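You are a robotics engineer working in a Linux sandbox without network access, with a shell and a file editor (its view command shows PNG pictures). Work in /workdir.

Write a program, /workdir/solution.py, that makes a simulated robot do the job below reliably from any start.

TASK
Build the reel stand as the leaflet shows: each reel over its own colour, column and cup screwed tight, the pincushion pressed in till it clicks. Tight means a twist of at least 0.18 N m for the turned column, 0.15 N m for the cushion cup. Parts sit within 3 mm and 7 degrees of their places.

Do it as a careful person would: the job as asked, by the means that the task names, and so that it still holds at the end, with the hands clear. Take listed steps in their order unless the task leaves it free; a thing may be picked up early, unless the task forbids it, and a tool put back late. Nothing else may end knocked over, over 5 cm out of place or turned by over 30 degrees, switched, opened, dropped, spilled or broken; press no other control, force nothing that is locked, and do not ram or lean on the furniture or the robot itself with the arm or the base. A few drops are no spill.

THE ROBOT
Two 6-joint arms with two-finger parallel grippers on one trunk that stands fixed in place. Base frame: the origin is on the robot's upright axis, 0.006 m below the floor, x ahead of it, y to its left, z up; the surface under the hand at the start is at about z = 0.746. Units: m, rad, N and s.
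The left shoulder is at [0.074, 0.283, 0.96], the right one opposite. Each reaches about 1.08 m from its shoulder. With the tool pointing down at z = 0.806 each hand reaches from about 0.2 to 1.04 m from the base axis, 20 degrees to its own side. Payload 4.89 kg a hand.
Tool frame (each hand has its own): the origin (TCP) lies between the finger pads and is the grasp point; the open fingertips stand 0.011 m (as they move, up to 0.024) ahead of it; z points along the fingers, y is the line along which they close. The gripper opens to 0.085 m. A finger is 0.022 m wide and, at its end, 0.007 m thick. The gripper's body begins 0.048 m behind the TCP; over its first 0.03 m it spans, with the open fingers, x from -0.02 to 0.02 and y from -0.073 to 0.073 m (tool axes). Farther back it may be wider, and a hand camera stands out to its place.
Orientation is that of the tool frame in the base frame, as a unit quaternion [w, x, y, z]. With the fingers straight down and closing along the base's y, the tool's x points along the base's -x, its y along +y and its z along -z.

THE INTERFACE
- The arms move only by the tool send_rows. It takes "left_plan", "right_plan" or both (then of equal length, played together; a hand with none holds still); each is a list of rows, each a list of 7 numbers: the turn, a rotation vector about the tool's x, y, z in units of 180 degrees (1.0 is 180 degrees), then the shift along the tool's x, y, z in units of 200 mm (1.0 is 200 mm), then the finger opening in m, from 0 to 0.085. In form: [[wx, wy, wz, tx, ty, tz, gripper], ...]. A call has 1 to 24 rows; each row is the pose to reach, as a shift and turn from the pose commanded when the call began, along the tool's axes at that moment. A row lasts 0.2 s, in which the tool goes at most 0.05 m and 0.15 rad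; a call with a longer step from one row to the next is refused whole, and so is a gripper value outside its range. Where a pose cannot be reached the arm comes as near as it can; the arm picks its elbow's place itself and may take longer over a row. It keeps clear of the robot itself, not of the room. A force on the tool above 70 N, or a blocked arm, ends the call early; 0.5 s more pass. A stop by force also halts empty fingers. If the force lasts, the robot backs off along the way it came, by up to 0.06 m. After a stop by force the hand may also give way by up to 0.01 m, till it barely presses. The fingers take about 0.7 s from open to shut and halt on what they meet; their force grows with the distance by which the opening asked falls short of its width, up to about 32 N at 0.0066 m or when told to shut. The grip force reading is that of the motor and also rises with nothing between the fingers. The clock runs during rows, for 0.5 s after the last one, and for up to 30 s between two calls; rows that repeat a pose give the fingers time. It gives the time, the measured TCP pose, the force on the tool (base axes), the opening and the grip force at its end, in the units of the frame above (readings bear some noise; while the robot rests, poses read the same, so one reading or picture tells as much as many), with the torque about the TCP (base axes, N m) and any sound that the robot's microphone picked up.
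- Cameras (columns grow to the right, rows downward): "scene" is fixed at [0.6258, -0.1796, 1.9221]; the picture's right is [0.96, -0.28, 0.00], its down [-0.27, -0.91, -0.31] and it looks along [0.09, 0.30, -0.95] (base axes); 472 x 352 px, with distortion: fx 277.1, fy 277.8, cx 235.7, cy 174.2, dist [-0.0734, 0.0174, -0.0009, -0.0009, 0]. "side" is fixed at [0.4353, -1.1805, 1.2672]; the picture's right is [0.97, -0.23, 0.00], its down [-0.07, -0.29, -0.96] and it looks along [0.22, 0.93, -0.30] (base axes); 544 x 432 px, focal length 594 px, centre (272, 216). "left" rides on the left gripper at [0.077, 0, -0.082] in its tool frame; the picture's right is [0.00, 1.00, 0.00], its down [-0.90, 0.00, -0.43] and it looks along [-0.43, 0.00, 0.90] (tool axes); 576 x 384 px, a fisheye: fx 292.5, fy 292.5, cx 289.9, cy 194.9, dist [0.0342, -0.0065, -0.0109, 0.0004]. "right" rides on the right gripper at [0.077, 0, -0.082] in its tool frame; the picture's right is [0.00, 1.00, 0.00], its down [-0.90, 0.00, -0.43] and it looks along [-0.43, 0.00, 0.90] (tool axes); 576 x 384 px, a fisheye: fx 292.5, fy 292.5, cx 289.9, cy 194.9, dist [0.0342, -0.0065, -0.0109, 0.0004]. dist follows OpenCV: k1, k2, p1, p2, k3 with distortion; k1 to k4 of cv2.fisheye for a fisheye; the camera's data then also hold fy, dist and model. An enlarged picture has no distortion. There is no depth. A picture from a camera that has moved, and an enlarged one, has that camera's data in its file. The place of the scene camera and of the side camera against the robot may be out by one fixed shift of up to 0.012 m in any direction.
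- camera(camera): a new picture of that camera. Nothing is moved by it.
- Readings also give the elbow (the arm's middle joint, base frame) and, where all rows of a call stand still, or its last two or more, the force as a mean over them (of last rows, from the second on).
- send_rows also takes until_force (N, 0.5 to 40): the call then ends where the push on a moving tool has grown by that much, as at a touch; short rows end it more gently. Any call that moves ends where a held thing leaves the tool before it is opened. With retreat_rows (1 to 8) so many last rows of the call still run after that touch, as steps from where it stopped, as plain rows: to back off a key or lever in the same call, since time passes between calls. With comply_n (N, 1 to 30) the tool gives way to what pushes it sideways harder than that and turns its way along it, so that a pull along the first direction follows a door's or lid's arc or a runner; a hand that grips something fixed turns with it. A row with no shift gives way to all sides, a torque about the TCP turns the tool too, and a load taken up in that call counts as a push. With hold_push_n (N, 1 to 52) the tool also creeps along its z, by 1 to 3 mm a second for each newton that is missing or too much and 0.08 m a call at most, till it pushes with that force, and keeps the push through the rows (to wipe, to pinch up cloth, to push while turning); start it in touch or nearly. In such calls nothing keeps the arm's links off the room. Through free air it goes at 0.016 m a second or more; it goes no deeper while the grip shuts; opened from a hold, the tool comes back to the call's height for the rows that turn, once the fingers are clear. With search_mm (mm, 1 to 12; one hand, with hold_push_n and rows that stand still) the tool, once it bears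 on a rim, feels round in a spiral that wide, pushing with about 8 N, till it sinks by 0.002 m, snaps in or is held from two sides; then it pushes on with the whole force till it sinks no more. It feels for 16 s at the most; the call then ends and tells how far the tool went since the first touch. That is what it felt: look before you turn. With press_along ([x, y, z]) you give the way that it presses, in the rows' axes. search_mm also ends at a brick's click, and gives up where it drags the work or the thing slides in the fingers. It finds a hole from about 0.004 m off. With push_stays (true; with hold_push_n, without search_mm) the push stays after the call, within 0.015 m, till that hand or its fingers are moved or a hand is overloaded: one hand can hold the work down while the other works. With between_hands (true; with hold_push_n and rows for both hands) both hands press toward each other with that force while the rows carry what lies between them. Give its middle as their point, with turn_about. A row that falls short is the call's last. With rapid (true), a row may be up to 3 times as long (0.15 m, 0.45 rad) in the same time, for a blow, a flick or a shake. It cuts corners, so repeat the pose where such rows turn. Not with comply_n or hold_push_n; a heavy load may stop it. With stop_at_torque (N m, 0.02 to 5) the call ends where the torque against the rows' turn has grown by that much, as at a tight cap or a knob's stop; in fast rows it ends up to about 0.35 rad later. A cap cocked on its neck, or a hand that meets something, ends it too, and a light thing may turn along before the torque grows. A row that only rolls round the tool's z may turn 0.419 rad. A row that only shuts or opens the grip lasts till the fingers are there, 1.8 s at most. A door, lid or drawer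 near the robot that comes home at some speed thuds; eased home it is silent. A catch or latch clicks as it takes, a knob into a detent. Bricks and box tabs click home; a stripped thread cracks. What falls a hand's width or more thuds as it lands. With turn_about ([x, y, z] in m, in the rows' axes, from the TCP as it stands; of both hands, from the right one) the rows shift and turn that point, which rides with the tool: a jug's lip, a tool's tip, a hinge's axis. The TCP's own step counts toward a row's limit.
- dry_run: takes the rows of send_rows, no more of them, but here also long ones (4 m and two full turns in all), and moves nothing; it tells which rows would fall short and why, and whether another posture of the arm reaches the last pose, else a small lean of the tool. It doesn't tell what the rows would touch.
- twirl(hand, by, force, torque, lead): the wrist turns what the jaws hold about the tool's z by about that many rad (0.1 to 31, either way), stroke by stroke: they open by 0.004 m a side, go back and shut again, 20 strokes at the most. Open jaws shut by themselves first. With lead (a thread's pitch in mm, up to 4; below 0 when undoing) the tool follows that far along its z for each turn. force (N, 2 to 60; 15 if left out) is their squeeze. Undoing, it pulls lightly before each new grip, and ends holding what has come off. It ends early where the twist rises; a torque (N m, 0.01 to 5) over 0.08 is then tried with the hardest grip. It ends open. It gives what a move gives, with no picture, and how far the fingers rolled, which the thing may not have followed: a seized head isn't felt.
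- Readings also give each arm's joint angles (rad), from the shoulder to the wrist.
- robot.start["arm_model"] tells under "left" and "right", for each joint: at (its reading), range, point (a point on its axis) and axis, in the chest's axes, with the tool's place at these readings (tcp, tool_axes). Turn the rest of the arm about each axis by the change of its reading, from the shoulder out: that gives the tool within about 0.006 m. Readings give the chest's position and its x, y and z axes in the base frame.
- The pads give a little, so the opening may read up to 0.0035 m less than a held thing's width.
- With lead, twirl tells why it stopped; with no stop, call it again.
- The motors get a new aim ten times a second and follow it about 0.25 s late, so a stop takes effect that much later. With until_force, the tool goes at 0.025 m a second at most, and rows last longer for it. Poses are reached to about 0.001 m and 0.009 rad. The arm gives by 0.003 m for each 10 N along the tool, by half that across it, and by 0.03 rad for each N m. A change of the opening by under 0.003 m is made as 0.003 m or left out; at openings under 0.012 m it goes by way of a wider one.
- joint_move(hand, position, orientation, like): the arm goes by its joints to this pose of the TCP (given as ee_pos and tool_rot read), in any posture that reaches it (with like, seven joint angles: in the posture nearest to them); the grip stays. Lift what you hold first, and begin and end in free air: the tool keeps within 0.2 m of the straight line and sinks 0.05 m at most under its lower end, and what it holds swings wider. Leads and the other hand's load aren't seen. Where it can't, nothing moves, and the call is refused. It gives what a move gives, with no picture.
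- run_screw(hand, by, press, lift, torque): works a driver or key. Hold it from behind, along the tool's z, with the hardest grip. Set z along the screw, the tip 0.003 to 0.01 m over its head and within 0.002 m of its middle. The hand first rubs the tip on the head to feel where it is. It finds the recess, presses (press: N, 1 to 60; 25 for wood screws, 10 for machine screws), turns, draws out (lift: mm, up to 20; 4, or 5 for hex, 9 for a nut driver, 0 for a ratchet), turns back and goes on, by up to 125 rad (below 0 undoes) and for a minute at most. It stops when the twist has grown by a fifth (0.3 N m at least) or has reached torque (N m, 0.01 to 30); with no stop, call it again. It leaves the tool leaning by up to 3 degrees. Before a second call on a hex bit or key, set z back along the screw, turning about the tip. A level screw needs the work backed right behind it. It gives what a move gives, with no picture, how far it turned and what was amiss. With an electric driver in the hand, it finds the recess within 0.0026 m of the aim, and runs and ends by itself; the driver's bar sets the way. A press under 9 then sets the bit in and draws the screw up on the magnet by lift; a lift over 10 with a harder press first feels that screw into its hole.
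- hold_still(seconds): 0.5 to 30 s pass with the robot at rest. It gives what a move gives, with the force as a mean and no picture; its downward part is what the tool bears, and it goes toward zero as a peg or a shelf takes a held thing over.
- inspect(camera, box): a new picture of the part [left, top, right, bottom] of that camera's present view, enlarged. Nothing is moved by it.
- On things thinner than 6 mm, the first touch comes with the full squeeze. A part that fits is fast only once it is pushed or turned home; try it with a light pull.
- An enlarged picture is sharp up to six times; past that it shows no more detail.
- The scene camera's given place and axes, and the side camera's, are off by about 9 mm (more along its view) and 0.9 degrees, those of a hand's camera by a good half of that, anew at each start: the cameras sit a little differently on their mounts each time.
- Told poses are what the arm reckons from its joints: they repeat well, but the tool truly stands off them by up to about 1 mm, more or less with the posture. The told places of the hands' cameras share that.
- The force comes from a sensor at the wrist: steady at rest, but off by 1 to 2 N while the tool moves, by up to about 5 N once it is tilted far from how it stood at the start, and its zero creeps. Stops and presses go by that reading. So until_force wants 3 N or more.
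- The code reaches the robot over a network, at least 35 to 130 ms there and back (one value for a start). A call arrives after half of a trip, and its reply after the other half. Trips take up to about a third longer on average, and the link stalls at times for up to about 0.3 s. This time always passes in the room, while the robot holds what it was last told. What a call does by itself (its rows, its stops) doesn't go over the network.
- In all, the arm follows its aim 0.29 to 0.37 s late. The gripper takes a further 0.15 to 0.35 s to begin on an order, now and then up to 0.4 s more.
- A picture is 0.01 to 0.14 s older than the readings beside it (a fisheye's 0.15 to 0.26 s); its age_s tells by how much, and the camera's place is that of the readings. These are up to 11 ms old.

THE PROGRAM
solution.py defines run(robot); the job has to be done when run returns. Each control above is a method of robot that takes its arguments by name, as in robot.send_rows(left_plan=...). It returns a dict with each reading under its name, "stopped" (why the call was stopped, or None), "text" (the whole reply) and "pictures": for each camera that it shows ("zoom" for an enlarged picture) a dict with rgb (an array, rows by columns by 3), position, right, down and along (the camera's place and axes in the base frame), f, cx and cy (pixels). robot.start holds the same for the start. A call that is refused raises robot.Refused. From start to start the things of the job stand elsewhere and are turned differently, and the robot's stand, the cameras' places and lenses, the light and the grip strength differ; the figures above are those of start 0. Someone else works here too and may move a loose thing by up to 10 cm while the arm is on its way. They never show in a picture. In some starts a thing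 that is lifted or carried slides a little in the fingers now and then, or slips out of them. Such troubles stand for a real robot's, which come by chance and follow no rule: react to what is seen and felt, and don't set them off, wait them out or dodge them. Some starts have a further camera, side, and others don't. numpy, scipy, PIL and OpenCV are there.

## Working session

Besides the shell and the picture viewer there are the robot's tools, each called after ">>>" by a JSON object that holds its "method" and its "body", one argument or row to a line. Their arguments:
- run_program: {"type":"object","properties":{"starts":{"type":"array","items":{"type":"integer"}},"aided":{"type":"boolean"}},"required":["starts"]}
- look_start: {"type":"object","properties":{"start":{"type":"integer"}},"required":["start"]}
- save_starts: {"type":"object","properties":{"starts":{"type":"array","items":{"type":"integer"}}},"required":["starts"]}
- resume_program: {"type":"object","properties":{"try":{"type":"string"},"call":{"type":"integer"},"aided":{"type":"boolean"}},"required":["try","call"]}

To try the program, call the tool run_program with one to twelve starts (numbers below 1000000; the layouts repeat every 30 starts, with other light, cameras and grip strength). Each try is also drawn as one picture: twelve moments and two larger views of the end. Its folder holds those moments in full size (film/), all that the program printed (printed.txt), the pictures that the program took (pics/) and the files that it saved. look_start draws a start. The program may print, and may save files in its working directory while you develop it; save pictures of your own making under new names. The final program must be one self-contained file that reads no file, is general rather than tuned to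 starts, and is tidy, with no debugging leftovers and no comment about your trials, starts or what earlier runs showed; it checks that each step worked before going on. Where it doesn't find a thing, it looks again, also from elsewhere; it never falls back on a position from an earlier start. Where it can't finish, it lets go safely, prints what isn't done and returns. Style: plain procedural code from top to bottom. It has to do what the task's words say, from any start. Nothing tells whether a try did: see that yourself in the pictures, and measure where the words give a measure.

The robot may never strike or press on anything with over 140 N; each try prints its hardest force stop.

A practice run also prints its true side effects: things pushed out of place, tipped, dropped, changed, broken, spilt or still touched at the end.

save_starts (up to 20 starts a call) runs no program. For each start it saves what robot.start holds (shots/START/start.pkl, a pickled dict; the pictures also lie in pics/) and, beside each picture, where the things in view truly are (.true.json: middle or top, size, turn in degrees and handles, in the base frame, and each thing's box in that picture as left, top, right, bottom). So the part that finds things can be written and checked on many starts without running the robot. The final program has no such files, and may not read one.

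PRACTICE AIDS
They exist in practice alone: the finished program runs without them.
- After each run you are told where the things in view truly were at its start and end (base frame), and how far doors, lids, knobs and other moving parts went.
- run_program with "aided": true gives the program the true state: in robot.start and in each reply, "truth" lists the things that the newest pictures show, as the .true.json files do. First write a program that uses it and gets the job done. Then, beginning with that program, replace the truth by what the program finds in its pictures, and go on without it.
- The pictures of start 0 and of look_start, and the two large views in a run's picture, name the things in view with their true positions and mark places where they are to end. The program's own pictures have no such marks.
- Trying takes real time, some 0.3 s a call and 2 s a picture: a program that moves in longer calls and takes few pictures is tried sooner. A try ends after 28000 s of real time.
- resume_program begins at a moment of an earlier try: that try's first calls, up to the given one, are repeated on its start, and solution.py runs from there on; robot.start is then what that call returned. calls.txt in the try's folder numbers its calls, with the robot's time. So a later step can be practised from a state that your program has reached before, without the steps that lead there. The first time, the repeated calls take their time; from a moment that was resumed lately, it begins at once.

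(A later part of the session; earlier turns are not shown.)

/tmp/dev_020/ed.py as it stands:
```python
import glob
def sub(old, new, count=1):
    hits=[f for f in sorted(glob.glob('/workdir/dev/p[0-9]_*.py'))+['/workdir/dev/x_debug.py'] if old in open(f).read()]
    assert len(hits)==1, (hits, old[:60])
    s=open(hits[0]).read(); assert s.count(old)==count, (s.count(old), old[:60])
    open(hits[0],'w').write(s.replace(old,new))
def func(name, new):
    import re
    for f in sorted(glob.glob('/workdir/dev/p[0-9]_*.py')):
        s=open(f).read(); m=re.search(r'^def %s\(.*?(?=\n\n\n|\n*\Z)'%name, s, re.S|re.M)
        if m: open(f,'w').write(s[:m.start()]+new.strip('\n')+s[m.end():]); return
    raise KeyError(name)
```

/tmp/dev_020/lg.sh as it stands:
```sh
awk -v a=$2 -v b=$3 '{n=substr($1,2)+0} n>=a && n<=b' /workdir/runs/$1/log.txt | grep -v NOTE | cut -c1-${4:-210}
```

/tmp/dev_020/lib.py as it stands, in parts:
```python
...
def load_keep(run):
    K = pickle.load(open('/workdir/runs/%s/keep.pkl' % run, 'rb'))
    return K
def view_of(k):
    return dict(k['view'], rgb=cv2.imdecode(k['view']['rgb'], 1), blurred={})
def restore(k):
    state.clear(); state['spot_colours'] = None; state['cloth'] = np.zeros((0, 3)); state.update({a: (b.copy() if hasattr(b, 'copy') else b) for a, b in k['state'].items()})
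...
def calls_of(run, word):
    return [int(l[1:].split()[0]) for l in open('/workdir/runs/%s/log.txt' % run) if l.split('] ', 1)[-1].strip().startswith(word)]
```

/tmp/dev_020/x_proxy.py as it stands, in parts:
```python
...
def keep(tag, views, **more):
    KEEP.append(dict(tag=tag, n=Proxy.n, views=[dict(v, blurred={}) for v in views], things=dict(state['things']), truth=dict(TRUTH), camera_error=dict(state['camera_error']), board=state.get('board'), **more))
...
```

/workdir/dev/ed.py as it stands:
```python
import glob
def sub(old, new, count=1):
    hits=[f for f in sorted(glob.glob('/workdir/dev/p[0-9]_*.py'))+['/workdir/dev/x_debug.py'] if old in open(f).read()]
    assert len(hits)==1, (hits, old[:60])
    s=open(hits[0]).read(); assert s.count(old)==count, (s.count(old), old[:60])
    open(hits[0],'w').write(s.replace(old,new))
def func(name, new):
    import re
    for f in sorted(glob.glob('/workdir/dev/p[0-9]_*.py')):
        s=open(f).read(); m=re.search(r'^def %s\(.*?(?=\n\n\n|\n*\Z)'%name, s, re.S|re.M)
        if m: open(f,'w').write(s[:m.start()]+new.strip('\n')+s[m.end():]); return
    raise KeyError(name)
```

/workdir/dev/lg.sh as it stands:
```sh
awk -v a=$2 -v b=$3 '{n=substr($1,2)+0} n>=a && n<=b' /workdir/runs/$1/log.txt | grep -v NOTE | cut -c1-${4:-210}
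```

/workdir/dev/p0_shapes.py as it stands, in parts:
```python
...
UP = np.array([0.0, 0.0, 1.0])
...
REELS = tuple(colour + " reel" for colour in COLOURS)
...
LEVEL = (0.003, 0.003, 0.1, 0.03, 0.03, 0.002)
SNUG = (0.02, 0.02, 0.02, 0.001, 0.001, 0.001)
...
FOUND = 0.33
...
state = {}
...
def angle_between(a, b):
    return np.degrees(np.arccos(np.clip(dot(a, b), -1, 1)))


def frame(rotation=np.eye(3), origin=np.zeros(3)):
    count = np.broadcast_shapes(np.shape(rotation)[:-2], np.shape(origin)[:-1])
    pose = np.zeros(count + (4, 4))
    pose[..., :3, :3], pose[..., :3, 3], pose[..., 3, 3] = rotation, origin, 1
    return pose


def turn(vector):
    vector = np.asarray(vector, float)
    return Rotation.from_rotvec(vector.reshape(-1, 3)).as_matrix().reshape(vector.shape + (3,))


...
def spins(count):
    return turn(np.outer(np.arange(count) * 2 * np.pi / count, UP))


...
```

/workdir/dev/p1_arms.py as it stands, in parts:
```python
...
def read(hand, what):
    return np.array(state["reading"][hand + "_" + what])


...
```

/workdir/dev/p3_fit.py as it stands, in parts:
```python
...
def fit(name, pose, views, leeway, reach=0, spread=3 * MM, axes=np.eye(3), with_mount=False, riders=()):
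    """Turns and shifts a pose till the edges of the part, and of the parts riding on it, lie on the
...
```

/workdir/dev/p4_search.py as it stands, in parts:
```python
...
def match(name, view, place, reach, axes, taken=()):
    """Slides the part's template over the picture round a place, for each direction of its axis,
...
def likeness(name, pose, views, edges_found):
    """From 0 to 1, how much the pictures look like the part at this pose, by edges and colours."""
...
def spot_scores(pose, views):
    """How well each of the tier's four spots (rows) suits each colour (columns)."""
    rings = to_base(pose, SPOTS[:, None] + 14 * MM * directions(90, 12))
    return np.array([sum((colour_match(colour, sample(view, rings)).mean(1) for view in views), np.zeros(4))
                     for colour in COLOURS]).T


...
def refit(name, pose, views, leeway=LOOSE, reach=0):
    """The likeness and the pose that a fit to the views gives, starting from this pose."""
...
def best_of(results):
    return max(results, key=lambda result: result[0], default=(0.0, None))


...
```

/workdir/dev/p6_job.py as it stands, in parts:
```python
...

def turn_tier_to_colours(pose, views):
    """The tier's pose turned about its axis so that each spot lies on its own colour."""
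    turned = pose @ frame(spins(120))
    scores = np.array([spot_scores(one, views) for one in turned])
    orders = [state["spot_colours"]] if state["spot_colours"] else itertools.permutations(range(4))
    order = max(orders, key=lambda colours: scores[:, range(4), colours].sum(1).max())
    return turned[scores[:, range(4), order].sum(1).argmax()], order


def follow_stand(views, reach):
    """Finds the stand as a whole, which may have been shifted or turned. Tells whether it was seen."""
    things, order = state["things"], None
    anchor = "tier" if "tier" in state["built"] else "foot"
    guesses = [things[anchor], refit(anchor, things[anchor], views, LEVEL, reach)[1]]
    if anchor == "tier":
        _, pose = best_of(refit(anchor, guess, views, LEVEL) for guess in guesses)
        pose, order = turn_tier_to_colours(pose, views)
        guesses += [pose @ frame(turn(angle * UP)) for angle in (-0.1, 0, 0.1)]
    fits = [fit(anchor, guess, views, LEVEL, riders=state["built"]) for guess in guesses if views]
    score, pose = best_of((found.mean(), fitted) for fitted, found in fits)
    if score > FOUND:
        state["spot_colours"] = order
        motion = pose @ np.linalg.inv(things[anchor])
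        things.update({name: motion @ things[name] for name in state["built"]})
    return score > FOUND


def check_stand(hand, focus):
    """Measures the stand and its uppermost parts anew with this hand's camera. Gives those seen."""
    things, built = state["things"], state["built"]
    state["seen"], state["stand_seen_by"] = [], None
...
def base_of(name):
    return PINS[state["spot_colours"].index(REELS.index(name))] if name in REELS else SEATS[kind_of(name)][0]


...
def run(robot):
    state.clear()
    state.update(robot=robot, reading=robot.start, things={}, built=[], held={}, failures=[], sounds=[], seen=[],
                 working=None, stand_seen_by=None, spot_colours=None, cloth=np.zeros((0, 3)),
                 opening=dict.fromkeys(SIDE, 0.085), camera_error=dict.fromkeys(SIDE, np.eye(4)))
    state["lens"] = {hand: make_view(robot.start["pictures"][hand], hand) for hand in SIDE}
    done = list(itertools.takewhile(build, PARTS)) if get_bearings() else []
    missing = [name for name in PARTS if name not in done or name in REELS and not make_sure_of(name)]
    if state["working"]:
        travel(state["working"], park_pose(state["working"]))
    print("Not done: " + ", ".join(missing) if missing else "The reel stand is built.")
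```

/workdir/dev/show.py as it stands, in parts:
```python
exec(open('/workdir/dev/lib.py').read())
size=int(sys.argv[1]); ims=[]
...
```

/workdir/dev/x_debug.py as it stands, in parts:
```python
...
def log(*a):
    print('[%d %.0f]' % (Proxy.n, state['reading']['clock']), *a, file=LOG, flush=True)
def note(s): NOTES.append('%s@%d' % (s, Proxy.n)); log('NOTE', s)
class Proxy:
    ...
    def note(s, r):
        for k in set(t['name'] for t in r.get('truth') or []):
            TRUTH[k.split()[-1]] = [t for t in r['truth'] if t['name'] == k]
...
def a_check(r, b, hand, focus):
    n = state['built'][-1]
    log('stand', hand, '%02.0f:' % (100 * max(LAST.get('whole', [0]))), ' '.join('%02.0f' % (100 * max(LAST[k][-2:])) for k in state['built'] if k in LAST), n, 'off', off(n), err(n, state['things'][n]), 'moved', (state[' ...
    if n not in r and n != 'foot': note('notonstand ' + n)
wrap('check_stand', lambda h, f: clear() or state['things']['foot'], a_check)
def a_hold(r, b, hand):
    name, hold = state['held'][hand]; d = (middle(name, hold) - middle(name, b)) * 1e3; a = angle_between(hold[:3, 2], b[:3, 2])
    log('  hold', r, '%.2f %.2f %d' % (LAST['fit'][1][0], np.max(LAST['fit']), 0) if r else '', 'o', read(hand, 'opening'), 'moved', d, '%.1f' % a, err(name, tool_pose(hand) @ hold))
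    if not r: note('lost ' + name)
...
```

```bash
cd /workdir; python3 dev/stats.py 023 | cut -c1-250; bash dev/lg.sh 023_start185 86 125 200
```

```text
-examine xy        n207 med 0.57 | 1.65 202@242reel  1.49 205@121column  1.28 190@79washer  1.20 198@299reel
-examine z         n207 med 0.40 | 1.40 185@355reel  1.40 197@258reel  1.30 209@54  1.20 209@301reel
-hold moved        n376 med 0.67 | 12.23 200@180pin  3.96 189@232pin  3.57 200@90washer  3.33 190@119tier
-hold xy           n376 med 0.67 | 2.14 189@235pin  2.01 190@200pin  1.86 185@167column  1.84 185@325reel
-stand moved       n264 med 0.36 | 2.41 205@141column  1.79 189@122tier  1.40 190@353dish  1.22 190@104tier
-stand off xy      n264 med 0.32 | 1.03 185@373reel  1.00 208@263reel  1.00 202@283reel  0.90 205@270reel
calib min          n 24 med 0.53 | 0.34 209@34  0.45 209@45  0.48 197@46  0.49 202@34
examine            n 13 med 0.59 | 0.48 189@50  0.48 195@50  0.50 190@52  0.56 208@50
examine column     n 15 med 0.62 | 0.53 209@147  0.55 208@115  0.56 200@132  0.58 205@121
examine cup        n 12 med 0.70 | 0.64 189@432  0.66 202@359  0.67 185@449  0.68 198@371
examine dish       n 14 med 0.66 | 0.59 185@426  0.63 195@353  0.63 198@348  0.63 200@369
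examine foot       n  9 med 0.61 | 0.43 209@58  0.54 190@56  0.58 195@54  0.60 198@54
examine pin        n 49 med 0.64 | 0.58 200@239  0.59 202@176  0.59 202@198  0.60 195@193
examine pincushion n 15 med 0.61 | 0.43 198@441  0.50 182@443  0.54 190@420  0.54 197@416
examine reel       n 53 med 0.71 | 0.47 189@318  0.48 190@307  0.55 195@304  0.55 200@306
examine tier       n 13 med 0.56 | 0.50 200@108  0.53 195@106  0.53 202@88  0.55 185@87
examine washer     n 14 med 0.74 | 0.65 185@63  0.65 202@59  0.69 209@82  0.69 209@97
hold               n376 med 0.69 | 0.36 209@155column  0.45 208@185pin  0.48 190@247pin  0.48 195@200pin
reach              n219 med 0.73 | 0.03 197@76washer  0.03 209@85washer  0.05 195@356dish  0.06 200@330reel
searches           n  3 med 1.00 | 1.00 189@116tier  1.00 202@103tier  1.00 205@111tier
stand column       n 27 med 0.57 | 0.51 200@163  0.54 200@151  0.54 205@153  0.55 182@138
stand cup          n 25 med 0.62 | 0.53 208@381  0.53 208@393  0.55 182@415  0.55 198@402
stand dish         n 25 med 0.65 | 0.58 198@344  0.61 208@358  0.62 190@376  0.63 195@386
stand pin          n 56 med 0.56 | 0.41 198@206  0.50 198@178  0.50 208@174  0.51 195@166
stand pincushion   n 33 med 0.68 | 0.57 202@395  0.59 195@463  0.61 190@416  0.61 209@473
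stand reel         n 55 med 0.64 | 0.44 200@338  0.50 200@324  0.50 209@383  0.51 190@325
stand tier         n 17 med 0.66 | 0.59 185@107  0.62 198@120  0.63 185@129  0.64 195@102
stand washer       n 26 med 0.65 | 0.56 190@75  0.57 195@73  0.58 185@83  0.60 202@55
stand whole        n264 med 0.63 | 0.53 202@327reel  0.53 209@405reel  0.54 195@322reel  0.54 198@402cup
[87 234] examine tier left 0.55 at [888. 269. 770.] err [ 0.8 -0.8 -0.7] tilt 0.0/0
[87 234] move tier left pitch 0 lean 0 pad [ 0. -5.] to [702.8 -84.3 788.1] T0 entry 0.04
[91 244]       send_ 7 p [887.8 269.5 795.9] F [ 0.1 -0.4  0.3] o 0.0415  
[91 244]   reach True ['0.71'] [-0.   0.3  0.1]
[95 249]   hold True 0.71 0.71 0 o 0.0295 moved [0.7 0.2 0.3] 0.1 at [887. 269. 789.] err [-0.2 -0.8 -0.8] tilt 0.1/0
[96 252]       send_ p [749.9   6.2 876. ] F [0.  0.1 0.1] o 0.0 STOP the held thing left the tool
[96 252]   lower False [46.3 91.  47.9]
[97 253]   hold False  o 0.0 moved [0. 0. 0.] 0.0 at [749.   6. 850.] err [-40.2 -77.   79.2] tilt 0.4/0
[97 253]   lower False [46.  90.4 48.1]
[103 263] stock missing [] new tier[-3 11]T0
[107 273] stand left 61: 61 59 washer off [-0.   0.  -0.7] at [703. -84. 783.] err [-0.4 -0.1  0. ] tilt 0.5/0 moved [-0.   0.1  0.2]
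[111 278] examine tier left 0.56 at [789.  83. 771.] err [-0.3 -0.5 -0.4] tilt 0.0/0
[111 278] move tier left pitch 0 lean 0 pad [-0. -5.] to [702.6 -84.2 788.3] T0 entry 0.04
[114 286]       send_ 7 p [788.6  82.3 796.3] F [ 0.  -0.2  0. ] o 0.0425  
[114 286]   reach True ['0.72'] [-0.1 -0.3  0.2]
[118 291]   hold True 0.66 0.66 0 o 0.03 moved [ 0.6 -0.9  0.7] 0.0 at [787.  82. 789.] err [-0.5  0.2 -0.6] tilt 0.1/0
[121 295]   hold True 0.66 0.66 0 o 0.03 moved [-0.1  0.5 -0.2] 0.1 at [703. -84. 858.] err [ 0.  -0.  -1.4] tilt 0.1/0
[123 302]       send_ 6 p [703.6 -84.4 827.3] F [ 0.  -0.2  0.4] o 0.03 STOP touch
[123 302]   lower True [ 0.5 -0.2 -1.2]
```

```bash
cd /workdir; grep -h "twirl" runs/023_start182/log.txt | cut -c1-420; ls runs/023_start182 runs/023_start182/film | head -50 | tr '\n' ' '; ls runs/023_start182/pics | tail -8 | tr '\n' ' '; cat > dev/ends.py <<'E'
import sys,glob,cv2,numpy as np
tiles=[]
for d in sorted(glob.glob('/workdir/runs/%s_*'%sys.argv[1])):
    z=sorted(glob.glob(d+'/pics/*zoom*.png')+glob.glob(d+'/pics/*zoom*.jpg'),key=lambda f:int(f.split('/')[-1].split('_')[0]))
    im=cv2.resize(cv2.imread(z[int(sys.argv[2]) if len(sys.argv)>2 else -1]),(400,400)); cv2.putText(im,d.split('start')[1],(5,25),0,.9,(0,0,0),2); tiles.append(im)
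while len(tiles)%4: tiles.append(0*tiles[0])
cv2.imwrite('/workdir/pics/a.png',np.vstack([np.hstack(tiles[i:i+4]) for i in range(0,len(tiles),4)]))
E
python3 dev/ends.py 023
```

```text
[142 386]       twirl 31 1.1 0.07 p [673.2  89.9 854.8] F [-0.6  0.8  0.3] o 0.0396  fingers rolled: 18.326 | strokes: 7
[143 408]       twirl 12 1.1 0.07 p [673.3  89.9 854.7] F [-0.5  0.6 -0.7] o 0.0404 STOP fingers rolled: 0.14 | strokes: 2 | stopped: the twist at the wrist rose to the torque asked for
[144 422]       twirl 0.5 1.1 0.25 p [673.5  89.8 854.8] F [-0.1  0.7 -0.5] o 0.0404 STOP fingers rolled: 0.122 | strokes: 2 | stopped: the twist at the wrist rose to the torque asked for
[407 1053]       twirl 31 1.1 0.07 p [673.4  89.8 917.5] F [-0.8  1.2 -0.6] o 0.0616  fingers rolled: 18.326 | strokes: 7
[408 1077]       twirl 12 1.1 0.07 p [673.2  89.8 918. ] F [-1.1  0.5  0.5] o 0.0616 STOP fingers rolled: 0.314 | strokes: 2 | stopped: the twist at the wrist rose to the torque asked for
[409 1091]       twirl 0.5 1.1 0.22 p [673.3  89.8 918.2] F [-1.1  0.9  0.1] o 0.0616 STOP fingers rolled: 0.122 | strokes: 2 | stopped: the twist at the wrist rose to the torque asked for
runs/023_start182: calls.txt film film.png keep.pkl log.txt pics printed.txt solution.py state115.pkl state150.pkl state173.pkl state195.pkl state217.pkl state239.pkl state262.pkl state284.pkl state330.pkl state352.pkl state380.pkl state415.pkl state45.pkl state64.pkl state92.pkl  runs/023_start182/film: 00_0s.png 01_18s.png 02_83s.png 03_144s.png 04_188s.png 05_268s.png 06_386s.png 07_538s.png 08_668s.png 09_832s.png 10_1170s.png 11_1244s.png 506_zoom.json 506_zoom.png 508_zoom.json 508_zoom.png 517_zoom.json 517_zoom.png 520_zoom.json 520_zoom.png 
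```

View /workdir/pics/a.png

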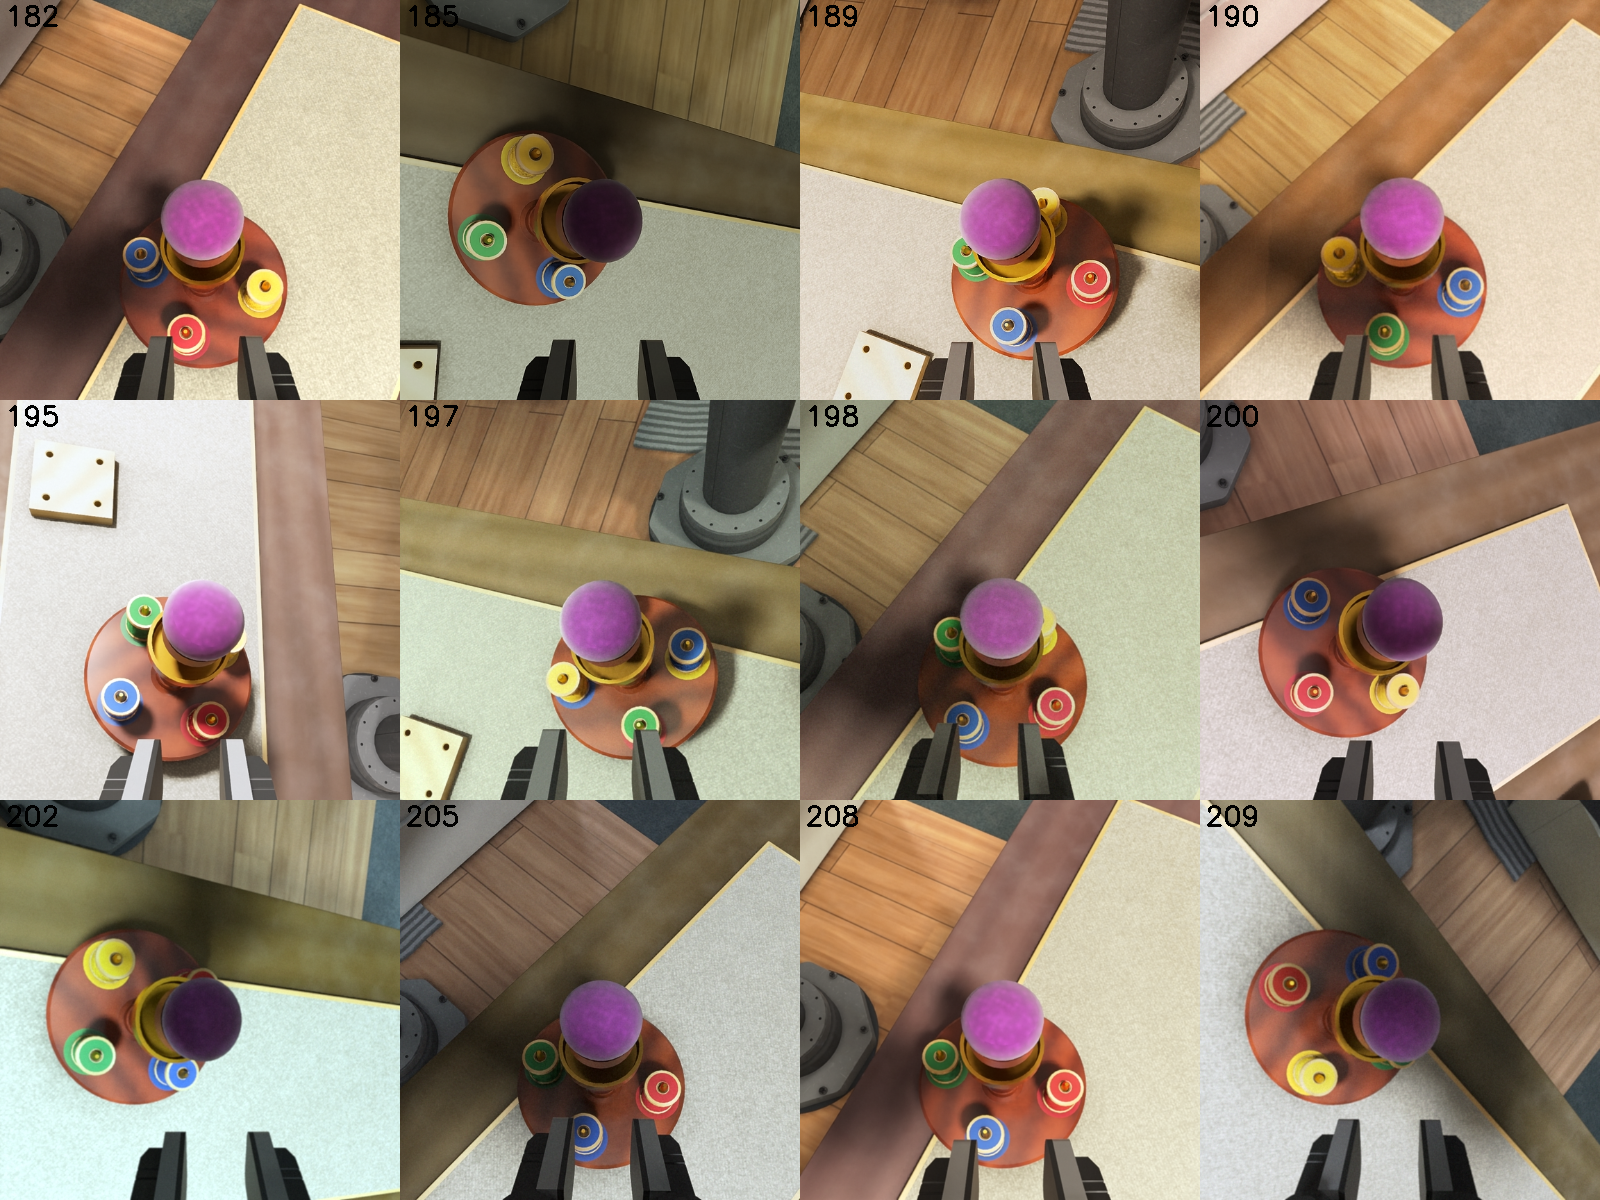

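```bash
cd /workdir; for f in runs/023_*/log.txt runs/021_*/log.txt; do echo -n "${f:14:3} "; grep -h "twirl" $f | sed -E 's/.*twirl ([0-9.]+) 1.1 ([0-9.]+).*rolled: ([0-9.]+) \| strokes: ([0-9]+)( \| stopped: the twist at the wrist rose to the torque asked for)?(.*)/\2:\3(\4)\6/' | tr '\n' ' '; echo; done
```

```text
182 0.07:18.326(7) 0.07:0.14(2) 0.25:0.122(2) 0.07:18.326(7) 0.07:0.314(2) 0.22:0.122(2) 
185 0.07:15.184(6) 0.07:3.526(4) 0.25:0.14(2) 0.07:18.326(7) 0.07:0.332(2) 0.22:0.14(2) 
189 0.07:18.151(7) 0.07:0.489(2) 0.25:0.157(2) 0.07:18.151(7) 0.07:0.489(2) 0.22:0.122(2) 
190 0.07:18.326(7) 0.07:0.157(2) 0.25:0.14(2) 0.07:18.326(7) 0.07:0.332(2) 0.22:0.017(2) 
195 0.07:18.326(7) 0.07:0.157(2) 0.25:0.14(2) 0.07:18.326(7) 0.07:0.314(2) 0.22:0.14(2) 
197 0.07:18.326(7) 0.07:0.332(2) 0.25:0.14(2) 0.07:18.326(7) 0.07:0.332(2) 0.22:0.0(2) 
198 0.07:18.326(7) 0.07:0.332(2) 0.25:0.14(2) 0.07:18.326(7) 0.07:0.559(2) 0.22:0.506(2) 0.07:0.0(2) 0.22:0.017(2) 
200 0.07:18.326(7) 0.07:0.314(2) 0.25:0.122(2) 0.07:18.326(7) 0.07:0.314(2) 0.22:0.14(2) 
202 0.07:18.326(7) 0.07:0.332(2) 0.25:0.157(2) 0.07:18.326(7) 0.07:0.332(2) 0.22:0.157(2) 
205 0.07:18.5(7) 0.07:0.017(2) 0.25:0.244(2) 0.07:18.5(7) 0.07:0.157(2) 0.22:0.262(2) 
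208 0.07:18.5(7) 0.07:0.0(2) 0.25:0.14(2) 0.07:18.5(7) 0.07:0.157(2) 0.22:0.14(2) 
209 0.07:18.5(7) 0.07:0.14(2) 0.25:0.14(2) 0.07:18.5(7) 0.07:0.157(2) 0.22:0.14(2) 
125 0.07:18.326(7) 0.07:0.314(2) 0.25:0.122(2) 0.07:18.326(7) 0.07:0.314(2) 0.22:0.122(2) 
132 0.07:18.326(7) 0.07:0.14(2) 0.25:0.14(2) 0.07:18.326(7) 0.07:0.314(2) 0.22:0.122(2) 
137 0.07:18.326(7) 0.07:0.332(2) 0.25:0.157(2) 0.07:18.326(7) 0.07:0.332(2) 0.22:0.157(2) 
140 0.07:18.326(7) 0.07:0.14(2) 0.25:0.122(2) 0.07:18.326(7) 0.07:0.314(2) 0.22:0.0(2) 
141 0.07:18.326(7) 0.07:0.157(2) 0.25:0.14(2) 0.07:18.326(7) 0.07:0.332(2) 0.22:0.14(2) 
142 0.07:18.326(7) 0.07:0.314(2) 0.25:0.14(2) 0.07:18.326(7) 0.07:0.314(2) 0.22:0.0(2) 
143 0.07:18.326(7) 0.07:0.157(2) 0.25:0.157(2) 0.07:18.326(7) 0.07:0.332(2) 0.22:0.157(2) 
144 0.07:18.326(7) 0.07:0.332(2) 0.25:0.157(2) 0.07:18.326(7) 0.07:0.332(2) 0.22:0.017(2) 
145 0.07:15.184(6) 0.07:3.491(4) 0.25:0.122(2) 
150 
152 0.07:18.326(7) 0.07:0.14(2) 0.25:0.14(2) 0.07:18.326(7) 0.07:0.314(2) 0.22:0.506(1) 0.07:0.0(2) 0.22:0.0(2) 
158 0.07:18.326(7) 0.07:0.314(2) 0.25:0.14(2) 0.07:18.326(7) 0.07:0.314(2) 0.22:0.122(2) 
```

```bash
cd /workdir; cat dev/lib.py; python3 - <<'E'
import pickle,glob,numpy as np
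for d in sorted(glob.glob('/workdir/runs/02[0-3]_*')):
    fs=sorted(glob.glob(d+'/state*.pkl'),key=lambda f:int(f.split('state')[-1][:-4]))
    o=[]
    for f in fs:
        s=pickle.load(open(f,'rb'))
        if s['spot_colours']:
            t=s['things']['tier']; o.append((s['spot_colours'],round(np.degrees(np.arctan2(t[1,0],t[0,0])))))
    print(d[-12:],set(''.join(map(str,a)) for a,b in o),[b for a,b in o][::4],end=' ; ')
E
```

```text
import sys, glob, pickle, time
for f in sorted(glob.glob('/workdir/dev/p[0-9]_*.py')):
    exec(compile(open(f).read(), f, 'exec'))
np.set_printoptions(suppress=True, linewidth=200, precision=2)
def draw(view, name, pose, img=None, col=(0,255,255), screens={}):
    if img is None: img = view['rgb'].copy()
    P, T = part_edges(name, pose, eye_of(view))
    P = P[in_sight(view, P, screens)]
    for x, y in np.round(project(view, P)).astype(int):
        img[y:y+2, x:x+2] = col
    return img
def sheet(ims, cols, path='/workdir/pics/a.png', size=None):
    if size: ims = [cv2.resize(m, (size, size), interpolation=cv2.INTER_AREA) for m in ims]
    h = max(m.shape[0] for m in ims); w = max(m.shape[1] for m in ims)
    M = np.zeros((h * ((len(ims) + cols - 1) // cols), w * min(cols, len(ims)), 3), 'u1')
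    for i, m in enumerate(ims): M[i // cols * h:i // cols * h + m.shape[0], i % cols * w:i % cols * w + m.shape[1]] = m
    cv2.imwrite(path, M[..., ::-1])
def load_keep(run):
    K = pickle.load(open('/workdir/runs/%s/keep.pkl' % run, 'rb'))
    return K
def view_of(k):
    return dict(k['view'], rgb=cv2.imdecode(k['view']['rgb'], 1), blurred={})
def restore(k):
    state.clear(); state['spot_colours'] = None; state['cloth'] = np.zeros((0, 3)); state.update({a: (b.copy() if hasattr(b, 'copy') else b) for a, b in k['state'].items()})
def terr(k, name, pose):
    t = min(k['truth'][kind_of(name)], key=lambda t: np.linalg.norm(middle(name, pose) - t['centre']))
    return (middle(name, pose) - t['centre']) * 1e3
def calls_of(run, word):
    return [int(l[1:].split()[0]) for l in open('/workdir/runs/%s/log.txt' % run) if l.split('] ', 1)[-1].strip().startswith(word)]
020_start123 {'1032'} [-45, 45, 45] ; 020_start124 {'0321'} [30, 30, 30] ; 020_start125 {'0321'} [0] ; 020_start127 {'0321'} [150, 150, 150] ; 020_start129 {'2103'} [16, -165, -164] ; 020_start130 {'1032'} [0, -90, -90] ; 020_start131 {'3210'} [15, 15, 15] ; 020_start134 {'1032'} [45, 45, 45] ; 020_start136 {'2103'} [30, 30, 30] ; 020_start141 {'0321'} [0, -180, -180] ; 020_start143 {'0321'} [105, 105, 105] ; 020_start149 {'3210'} [-90, -90, -90] ; 021_start125 {'1032'} [15, 14, 15] ; 021_start132 {'1032'} [30, 30, 30] ; 021_start137 {'1032'} [45, 44, 44] ; 021_start140 {'1032'} [15, 15, 15] ; 021_start141 {'1032'} [0, 0, 0] ; 021_start142 {'1032'} [27, -63, -63] ; 021_start143 {'0321'} [30, 120, 120] ; 021_start144 {'1032'} [1, -89, -89] ; 021_start145 {'1032'} [-178, -178] ; 021_start150 set() [] ; 021_start152 {'1032'} [15, 15, 15] ; 021_start158 {'1032'} [-120, -120, -120] ; 022_start150 set() [] ; 022_start151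 {'1032'} [15, 105, 105] ; 022_start153 {'0321'} [-45, -45, -45] ; 022_start154 {'0321'} [30, 30, 30] ; 022_start156 {'1032'} [30, 30, 30] ; 022_start157 {'3210'} [-120, -121, -121] ; 022_start160 {'0321'} [15, 15, 15] ; 022_start161 set() [] ; 022_start163 {'0321'} [0, -180, -180] ; 022_start166 {'1032'} [-60, -60, -60] ; 023_start182 {'3210'} [15, -75, -75] ; 023_start185 {'0321'} [15, 15, 15] ; 023_start189 {'1032'} [-73, -73, -73] ; 023_start190 {'0321'} [15, 15, 15] ; 023_start195 {'3210'} [30, 120, 120] ; 023_start197 {'1032'} [45, 45, 45] ; 023_start198 {'0321'} [0, -90, -90] ; 023_start200 {'2103'} [15, 15, 15] ; 023_start202 {'1032'} [30, -60, -60] ; 023_start205 {'0321'} [16, -75, -74] ; 023_start208 {'3210'} [15, 15, 16] ; 023_start209 {'2103'} [0, 0, 0] ; 
```

```bash
cd /workdir; grep -E "BUILD|stand|examine|move " runs/023_start197/log.txt | sed -n '14,24p;44,66p' | cut -c1-170
```

```text
[111 252] move tier left pitch 0 lean 0 pad [ 0. -5.] to [675.1 170.6 773.2] T0 entry 0.04
[130 287] stand left 71: 00 67 tier off [ 0.5 -0.3 -1.1] at [675. 170. 787.] err [-0.1  0.1 -0.2] tilt 0.0/0 moved [-0.5 -0.1  0.7]
[130 287] BUILD real 688 column
[134 295] examine column left 0.69 at [679. 330. 755.] err [-0.3 -0.5 -0.3] tilt 91.0/91
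[134 295] move column left pitch 60 lean 31 pad [-0. -3.] to [675.  170.1 800.8] T0 entry 0.012
[153 331] stand left 68: 00 67 57 column off [0.6 0.3 2.7] at [676. 171. 844.] err [ 0.6 -0.4 -1.2] tilt 0.1/0 moved [0.4 0.1 0.3]
[165 450] stand left 64: 00 67 56 column off [ 0.4  0.4 -0.5] at [675. 171. 841.] err [ 0.4 -0.4 -0.4] tilt 0.1/0 moved [-0.2 -0.1 -0. ]
[165 450] BUILD real 935 first pin
[169 459] examine first pin left 0.66 at [834.  36. 771.] err [ 0.  -0.5 -0.2] tilt 0.1/0
[169 459] move first pin left pitch 0 lean 0 pad [ 0. -9.] to [711.6 206.7 776.1] T0 entry 0.01
[188 494] stand left 67: 00 68 64 63 first pin off [-0.3 -0.  -0.4] at [711. 207. 803.] err [ 0.4 -0.3 -0.4] tilt 0.0/0 moved [-0.   0.1 -0.2]
[299 721] stand left 64: 00 65 61 66 57 74 72 green reel off [-0.5 -0.1 -0.6] at [711. 207. 804.] err [ 0.1 -0.3 -0.7] tilt 0.1/0 moved [ 0.5  0.1 -0.2]
[299 721] BUILD real 1281 yellow reel
[304 739] stand right 63: 00 68 57 56 58 68 68 green reel off [-0.7  0.3 -0.2] at [711. 207. 805.] err [ 0.2  0.3 -0.1] tilt 0.3/0 moved [0.1 0.6 0.2]
[308 748] examine yellow reel right 0.69 at [ 718. -204.  759.] err [ 0.   1.2 -0.1] tilt 0.2/0
[308 748] move yellow reel right pitch 10 lean 10 pad [ 0. -7.] to [711.6 133.6 788.2] T0 entry 0.042
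[327 790] stand right 63: 00 66 60 72 72 68 62 yellow reel off [-0.  -0.  -0.5] at [711. 133. 805.] err [-0.6  0.5 -0.4] tilt 0.3/0 moved [-0.2 -0.1 -0.1]
[327 790] BUILD real 1378 red reel
[331 802] examine red reel right 0.69 at [743.  50. 758.] err [-0.   0.  -0.6] tilt 0.3/0
[331 802] move red reel right pitch 10 lean 10 pad [-0. -7.] to [638.1 134.2 787.9] T0 entry 0.042
[349 838] stand right 63: 00 69 61 64 72 62 70 red reel off [-0.1 -0.3 -0.1] at [638. 134. 805.] err [-0.2  0.5 -0.2] tilt 0.2/0 moved [-0.1 -0.4  0. ]
[349 838] BUILD real 1449 dish
[354 854] stand left 64: 00 61 57 72 69 58 73 red reel off [-0.1 -0.5 -0.1] at [638. 133. 805.] err [ 0.3 -0.2 -0.5] tilt 0.1/0 moved [ 0.2 -0.4 -0.3]
[358 865] examine dish left 0.68 at [476. 536. 738.] err [ 0.4 -0.1  0.2] tilt 0.2/0
[358 865] move dish left pitch 0 lean 0 pad [-0. -5.] to [675.5 170.7 866.6] T0 entry 0.014
[377 900] stand left 65: 00 62 72 69 58 74 68 dish off [ 0.4 -0.4 -0.4] at [676. 170. 873.] err [-0.4  0.1 -0.1] tilt 0.2/0 moved [-0.3  0.3  0.2]
[377 900] BUILD real 1535 cup
[381 911] examine cup left 0.69 at [651. 402. 760.] err [ 0.1 -0.6 -0.3] tilt 0.1/0
[381 911] move cup left pitch 0 lean 0 pad [-0. -7.] to [675.2 170.5 871.8] T0 entry 0.009000000000000001
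[400 945] stand left 66: 00 64 72 72 58 74 65 60 cup off [ 0.2 -0.1  2.4] at [676. 171. 892.] err [-0.4 -0.5 -0.8] tilt 0.1/0 moved [ 0.3 -0.1  0. ]
[412 1070] stand left 62: 00 64 72 72 58 75 64 62 cup off [ 0.2 -0.1 -0.4] at [676. 170. 890.] err [-0.4 -0.6 -0.3] tilt 0.0/0 moved [ 0.  -0.3  0.2]
[412 1070] BUILD real 1844 pincushion
[416 1082] examine pincushion left 0.54 at [867. -77. 759.] err [ 0.1  0.1 -0.6] tilt 0.5/0
[416 1082] move pincushion left pitch 10 lean 10 pad [-0. -6.] to [675.6 170.4 898.7] T0 entry 0.01
```

```bash
cd /workdir; cat > /tmp/sp.py <<'E'
exec(open('/workdir/dev/lib.py').read())
R=[];X=[]
for d in sorted(glob.glob('/workdir/runs/02[0-3]_*'))[int(sys.argv[1])::2]:
    run=d.split('/')[-1]; K=load_keep(run); wrong=0;last=None
    for n in calls_of(run,'stand'):
        ks=[k for k in K if k['n']<=n][-2:]; nx=[k for k in K if k['n']>n]
        if 'tier' not in ks[-1]['state']['built'] or not nx or 'tier' not in nx[0]['state']['built']: continue
        restore(nx[0]); views=[view_of(k) for k in ks]; t=ks[-1]['truth']['tier'][0]
        tb=t.get('turn',t.get('yaw'))+135
        def blue(p,o): return abs((np.degrees(np.arctan2(p[...,1,0],p[...,0,0]))+90*o.index(0)-tb+180)%360-180)
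        pose=state['things']['tier']; o=state['spot_colours']; last=blue(pose,o)
        turned=pose@frame(spins(120)); sc=np.array([spot_scores(p,views) for p in turned])
        s=sc[:,range(4),o].sum(1); e=blue(turned,o)
        first=len(state['built'])==3
        other=max(sc[:,range(4),p].sum(1).max() for p in itertools.permutations(range(4)) if p not in [o[i:]+o[:i] for i in range(4)]) if first else 0
        R.append((round(float(max(s[e>45].max(),other)/s[e<45].max()),2),run[:3]+run[9:],n,len(state['built']),round(float(s.max()),1),round(e[s.argmax()])))
    if last is not None and last>45: print('WRONG',run)
    for l in open(d+'/log.txt'):
        m=re.match(r'\[(\d+) \d+\] examine (\w+ reel) \w+ ([\d.]+)',l)
        if not m or float(m[3])<.33: continue
        n=int(m[1]); ks=[k for k in K if k['n']<=n][-2:]; nx=[k for k in K if k['n']>n]
        if not nx or m[2] not in nx[0]['state']['things']: continue
        restore(nx[0]); views=[view_of(k) for k in ks]; pose=state['things'].pop(m[2])
        p,f=fit(m[2],pose,views,SNUG)
        for r in REELS:
            state['built']=[]
            if r!=m[2]: X.append((round(float(likeness(r,p,views,f)),2),r[:3],m[2][:3],run[9:]))
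print(len(R),sorted(R)[::-1][:10], np.median([r[0] for r in R]), max(r[-1] for r in R)); print(len(X),sorted(X)[::-1][:8])
E
python3 -c "
import pickle;print(pickle.load(open('/workdir/runs/023_start197/keep.pkl','rb'))[-1]['truth']['tier'])"
(OMP_NUM_THREADS=1 python3 /tmp/sp.py 0 > /tmp/sp0.txt 2>&1 & OMP_NUM_THREADS=1 python3 /tmp/sp.py 1 > /tmp/sp1.txt 2>&1; wait); cat /tmp/sp0.txt /tmp/sp1.txt
```

```text
[{'name': 'reel tier', 'centre': [0.675, 0.17, 0.787], 'size': [0.151, 0.151, 0.028], 'yaw': 180.0, 'tilt': 0, 'foot_top_z': [0.773, 0.801]}]
WRONG 020_start131
WRONG 020_start136
WRONG 021_start125
WRONG 021_start137
WRONG 021_start141
WRONG 021_start152
WRONG 022_start153
389 [(2.01, '021137', 413, 14, 3.4, 174), (1.99, '021137', 425, 14, 3.4, 174), (1.93, '021137', 367, 12, 3.2, 171), (1.82, '021125', 426, 14, 3.4, 88), (1.81, '020136', 398, 12, 3.9, 165), (1.78, '020131', 396, 14, 2.9, 93), (1.73, '021137', 390, 13, 2.7, 156), (1.73, '020131', 338, 12, 3.5, 84), (1.72, '021137', 362, 12, 3.3, 165), (1.71, '021125', 414, 14, 3.3, 88)] 0.35 180
333 [(0.28, 'yel', 'gre', '160'), (0.27, 'yel', 'red', '143'), (0.27, 'yel', 'red', '143'), (0.27, 'gre', 'red', '143'), (0.27, 'blu', 'red', '143'), (0.26, 'gre', 'red', '143'), (0.26, 'blu', 'red', '143'), (0.25, 'yel', 'gre', '163')]
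WRONG 021_start132
WRONG 021_start140
WRONG 023_start197
398 [(2.19, '023197', 400, 14, 3.8, 174), (2.07, '023197', 412, 14, 3.8, 174), (1.95, '021132', 402, 14, 3.3, 84), (1.9, '021132', 414, 14, 3.3, 99), (1.81, '023197', 435, 15, 3.1, 174), (1.69, '023197', 377, 13, 3.0, 174), (1.6, '021140', 372, 13, 3.4, 105), (1.48, '021140', 435, 15, 2.8, 101), (1.48, '021140', 407, 14, 3.2, 86), (1.48, '021140', 395, 14, 3.2, 87)] 0.3 177
330 [(0.29, 'yel', 'gre', '205'), (0.28, 'red', 'gre', '205'), (0.28, 'blu', 'gre', '205'), (0.27, 'yel', 'gre', '190'), (0.26, 'yel', 'gre', '154'), (0.26, 'yel', 'gre', '150'), (0.25, 'yel', 'gre', '144'), (0.25, 'yel', 'gre', '124')]
```

```bash
cd /workdir; python3 - <<'E'
s=open('/tmp/sp.py').read()
s=s.replace("    if last is not None and last>45: print('WRONG',run)\n","    if last is not None and last>45: R=[r for r in R if r[1]!=run[:3]+run[9:] or r[3]<=8]\n    continue\n")
s=s.replace("print(len(X),sorted(X)[::-1][:8])","print('bare',sorted(r for r in R if r[3]<=8)[::-1][:6]); print('first',sorted(r for r in R if r[3]==3)[::-1][:6]); print('ang',sorted(R,key=lambda r:-r[-1])[:6])")
open('/tmp/sp.py','w').write(s)
E
(OMP_NUM_THREADS=1 python3 /tmp/sp.py 0 > /tmp/sp0.txt 2>&1 & OMP_NUM_THREADS=1 python3 /tmp/sp.py 1 > /tmp/sp1.txt 2>&1; wait); cat /tmp/sp0.txt /tmp/sp1.txt
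```

```text
313 [(0.86, '022160', 535, 13, 3.9, 6), (0.77, '023189', 122, 3, 5.2, 3), (0.76, '023195', 125, 3, 5.9, 3), (0.75, '021145', 117, 3, 6.0, 3), (0.75, '021143', 102, 3, 5.0, 3), (0.75, '020143', 98, 3, 5.1, 0), (0.74, '020136', 137, 3, 5.9, 3), (0.73, '022156', 145, 3, 5.8, 3), (0.72, '021152', 125, 3, 6.3, 0), (0.72, '020131', 114, 3, 5.6, 3)] 0.32 6
bare [(0.77, '023189', 122, 3, 5.2, 3), (0.76, '023195', 125, 3, 5.9, 3), (0.75, '021145', 117, 3, 6.0, 3), (0.75, '021143', 102, 3, 5.0, 3), (0.75, '020143', 98, 3, 5.1, 0), (0.74, '020136', 137, 3, 5.9, 3)]
first [(0.77, '023189', 122, 3, 5.2, 3), (0.76, '023195', 125, 3, 5.9, 3), (0.75, '021145', 117, 3, 6.0, 3), (0.75, '021143', 102, 3, 5.0, 3), (0.75, '020143', 98, 3, 5.1, 0), (0.74, '020136', 137, 3, 5.9, 3)]
ang [(0.28, '020123', 285, 10, 4.3, 6), (0.24, '020123', 329, 12, 5.1, 6), (0.25, '020123', 334, 12, 4.8, 6), (0.24, '020123', 392, 14, 4.9, 6), (0.31, '020123', 397, 14, 4.4, 6), (0.2, '020123', 420, 15, 4.4, 6)]
368 [(0.89, '021132', 138, 3, 5.4, 3), (0.83, '021132', 133, 3, 4.7, 0), (0.82, '022154', 490, 13, 3.9, 3), (0.79, '023200', 388, 13, 3.9, 3), (0.74, '023190', 376, 13, 3.9, 3), (0.74, '023190', 127, 3, 5.8, 3), (0.74, '020134', 114, 3, 5.9, 0), (0.73, '022157', 134, 3, 5.9, 4), (0.73, '020130', 115, 3, 5.9, 3), (0.72, '021144', 117, 3, 6.1, 3)] 0.29 6
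bare [(0.89, '021132', 138, 3, 5.4, 3), (0.83, '021132', 133, 3, 4.7, 0), (0.74, '023190', 127, 3, 5.8, 3), (0.74, '020134', 114, 3, 5.9, 0), (0.73, '022157', 134, 3, 5.9, 4), (0.73, '020130', 115, 3, 5.9, 3)]
first [(0.89, '021132', 138, 3, 5.4, 3), (0.83, '021132', 133, 3, 4.7, 0), (0.74, '023190', 127, 3, 5.8, 3), (0.74, '020134', 114, 3, 5.9, 0), (0.73, '022157', 134, 3, 5.9, 4), (0.73, '020130', 115, 3, 5.9, 3)]
ang [(0.36, '020127', 275, 10, 4.5, 6), (0.27, '020127', 324, 12, 5.2, 6), (0.5, '020127', 347, 13, 4.0, 6), (0.35, '020127', 370, 14, 4.6, 6), (0.19, '020130', 290, 10, 5.2, 6), (0.18, '020130', 334, 12, 5.1, 6)]
```

```bash
cd /workdir; python3 - <<'E'
exec(open('/workdir/dev/ed.py').read())
func('turn_tier_to_colours','''
def spot_colours():
    """The colour of each of the tier's spots, going by all looks at the stand so far."""
    return max(itertools.permutations(range(4)), key=lambda order: state["spot_votes"][range(4), order].sum())


def turn_tier_to_colours(pose, views):
    """The tier's pose turned about its axis till each spot lies on its colour; in doubt, by little."""
    turned = pose @ frame(spins(120))
    scores = np.array([spot_scores(one, views) for one in turned])
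    suiting = scores[:, range(4), spot_colours()] if state["spot_votes"].any() else scores.max(1)
    little = angle_between(turned[:, :3, 0], pose[:3, 0]) < 46
    return turned[np.argmax(suiting.sum(1) * np.where(little, 1, 0.7))]
''')
func('follow_stand','''
def follow_stand(views, reach):
    """Finds the stand as a whole, which may have been shifted or turned. Tells whether it was seen."""
    things = state["things"]
    anchor = "tier" if "tier" in state["built"] else "foot"
    guesses = [things[anchor], refit(anchor, things[anchor], views, LEVEL, reach)[1]]
    if anchor == "tier":
        _, pose = best_of(refit(anchor, guess, views, LEVEL) for guess in guesses)
        pose = turn_tier_to_colours(pose, views)
        guesses = [guess for guess in guesses if angle_between(guess[:3, 0], pose[:3, 0]) < 20]
        guesses += [pose @ frame(turn(angle * UP)) for angle in (-0.1, 0, 0.1)]
    fits = [fit(anchor, guess, views, LEVEL, riders=state["built"]) for guess in guesses if views]
    score, pose = best_of((found.mean(), fitted) for fitted, found in fits)
    if score <= FOUND:
        return False
    if anchor == "tier":
        state["spot_votes"] += spot_scores(pose, views)
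    motion = pose @ np.linalg.inv(things[anchor])
    things.update({name: motion @ things[name] for name in state["built"]})
    return True
''')
sub('PINS[state["spot_colours"].index(REELS.index(name))]','PINS[spot_colours().index(REELS.index(name))]')
sub('spot_colours=None, cloth','spot_votes=np.zeros((4, 4)), cloth')
sub("""    if n not in r and n != 'foot': note('notonstand ' + n)
""","""    if n not in r and n != 'foot': note('notonstand ' + n)
    if 'tier' in state['built'] and 'tier' in TRUTH:
        p = state['things']['tier']; e = (np.degrees(np.arctan2(p[1, 0], p[0, 0])) + 90 * spot_colours().index(0) - TRUTH['tier'][0]['yaw'] + 45) % 360 - 180
        if abs(e) > 5 or ''.join(map(str, spot_colours())) not in '0321032': note('WRONGCOLOUR')
""")
E
sed -i "s/state\['spot_colours'\] = None;/state['spot_votes'] = np.zeros((4, 4));/" dev/lib.py
cat > /tmp/sp2.py <<'E'
exec(open('/workdir/dev/lib.py').read())
for d in sorted(glob.glob('/workdir/runs/02[0-3]_*'))[int(sys.argv[1])::2]:
    run=d.split('/')[-1]; K=load_keep(run); votes=np.zeros((4,4)); prev=None; E=[]; M=[]
    for n in calls_of(run,'stand'):
        ks=[k for k in K if k['n']<=n][-2:]
        if not 3<=len(ks[-1]['state']['built'])<=8: continue
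        restore(ks[-1]); views=[view_of(k) for k in ks]; t=ks[-1]['truth']['tier'][0]; state['spot_votes']=votes
        if prev is not None:
            c=state['things']['tier']@frame(spins(4)); state['things']['tier']=c[np.argmax(c[:,:3,0]@prev[:3,0])]
        ok=follow_stand(views,0.03); p=prev=state['things']['tier']; o=spot_colours()
        E.append(abs((np.degrees(np.arctan2(p[1,0],p[0,0]))+90*o.index(0)-t['yaw']+45)%360-180)+1000*(''.join(map(str,o)) not in '0321032')+2000*(not ok))
        s=sorted(votes[range(4),q].sum() for q in itertools.permutations(range(4))); M.append(s[-2]/s[-1])
    if E: print(run[1:3]+run[9:],'%.0f %.2f %.2f'%(max(E),M[0],M[-1]),end=' | ')
    if M and M[-1]>.72: print(votes[np.argsort(o)]/len(M)/2)
E
(OMP_NUM_THREADS=1 python3 /tmp/sp2.py 0 > /tmp/sp0.txt 2>&1 & OMP_NUM_THREADS=1 python3 /tmp/sp2.py 1 > /tmp/sp1.txt 2>&1; wait); cat /tmp/sp0.txt /tmp/sp1.txt
```

```text
20123 0 0.65 0.57 | 20125 0 0.68 0.61 | 20129 1 0.71 0.65 | 20131 0 0.72 0.72 | 20136 0 0.74 0.62 | 20143 0 0.75 0.75 | [[0.63 0.   0.35 0.02]
 [0.   0.47 0.4  0.06]
 [0.   0.   0.55 0.03]
 [0.   0.   0.14 0.79]]
21125 1 0.64 0.59 | 21137 0 0.60 0.58 | 21141 0 0.62 0.64 | 21143 0 0.75 0.78 | [[0.68 0.   0.33 0.  ]
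 [0.   0.46 0.45 0.04]
 [0.   0.   0.53 0.03]
 [0.   0.   0.2  0.75]]
21145 0 0.75 0.71 | 21152 0 0.71 0.69 | 22153 0 0.69 0.63 | 22156 0 0.73 0.69 | 22160 0 0.64 0.59 | 22163 0 0.60 0.61 | 23182 0 0.68 0.70 | 23189 0 0.76 0.70 | 23195 0 0.76 0.69 | 23198 0 0.69 0.59 | 23202 0 0.61 0.58 | 23208 0 0.69 0.64 | 20124 0 0.65 0.62 | 20127 0 0.66 0.66 | 20130 0 0.73 0.71 | 20134 0 0.73 0.62 | 20141 0 0.62 0.59 | 20149 0 0.56 0.54 | 21132 0 0.83 0.91 | [[0.84 0.   0.15 0.  ]
 [0.   0.75 0.11 0.1 ]
 [0.   0.   0.44 0.16]
 [0.   0.   0.31 0.25]]
21140 0 0.64 0.63 | 21142 0 0.63 0.57 | 21144 0 0.71 0.63 | 21158 0 0.67 0.57 | 22151 0 0.59 0.61 | 22154 0 0.67 0.66 | 22157 1 0.72 0.60 | 22166 1 0.62 0.57 | 23185 0 0.68 0.56 | 23190 0 0.73 0.70 | 23197 0 0.63 0.60 | 23200 0 0.69 0.67 | 23205 1 0.68 0.55 | 23209 0 0.62 0.68 | 
```

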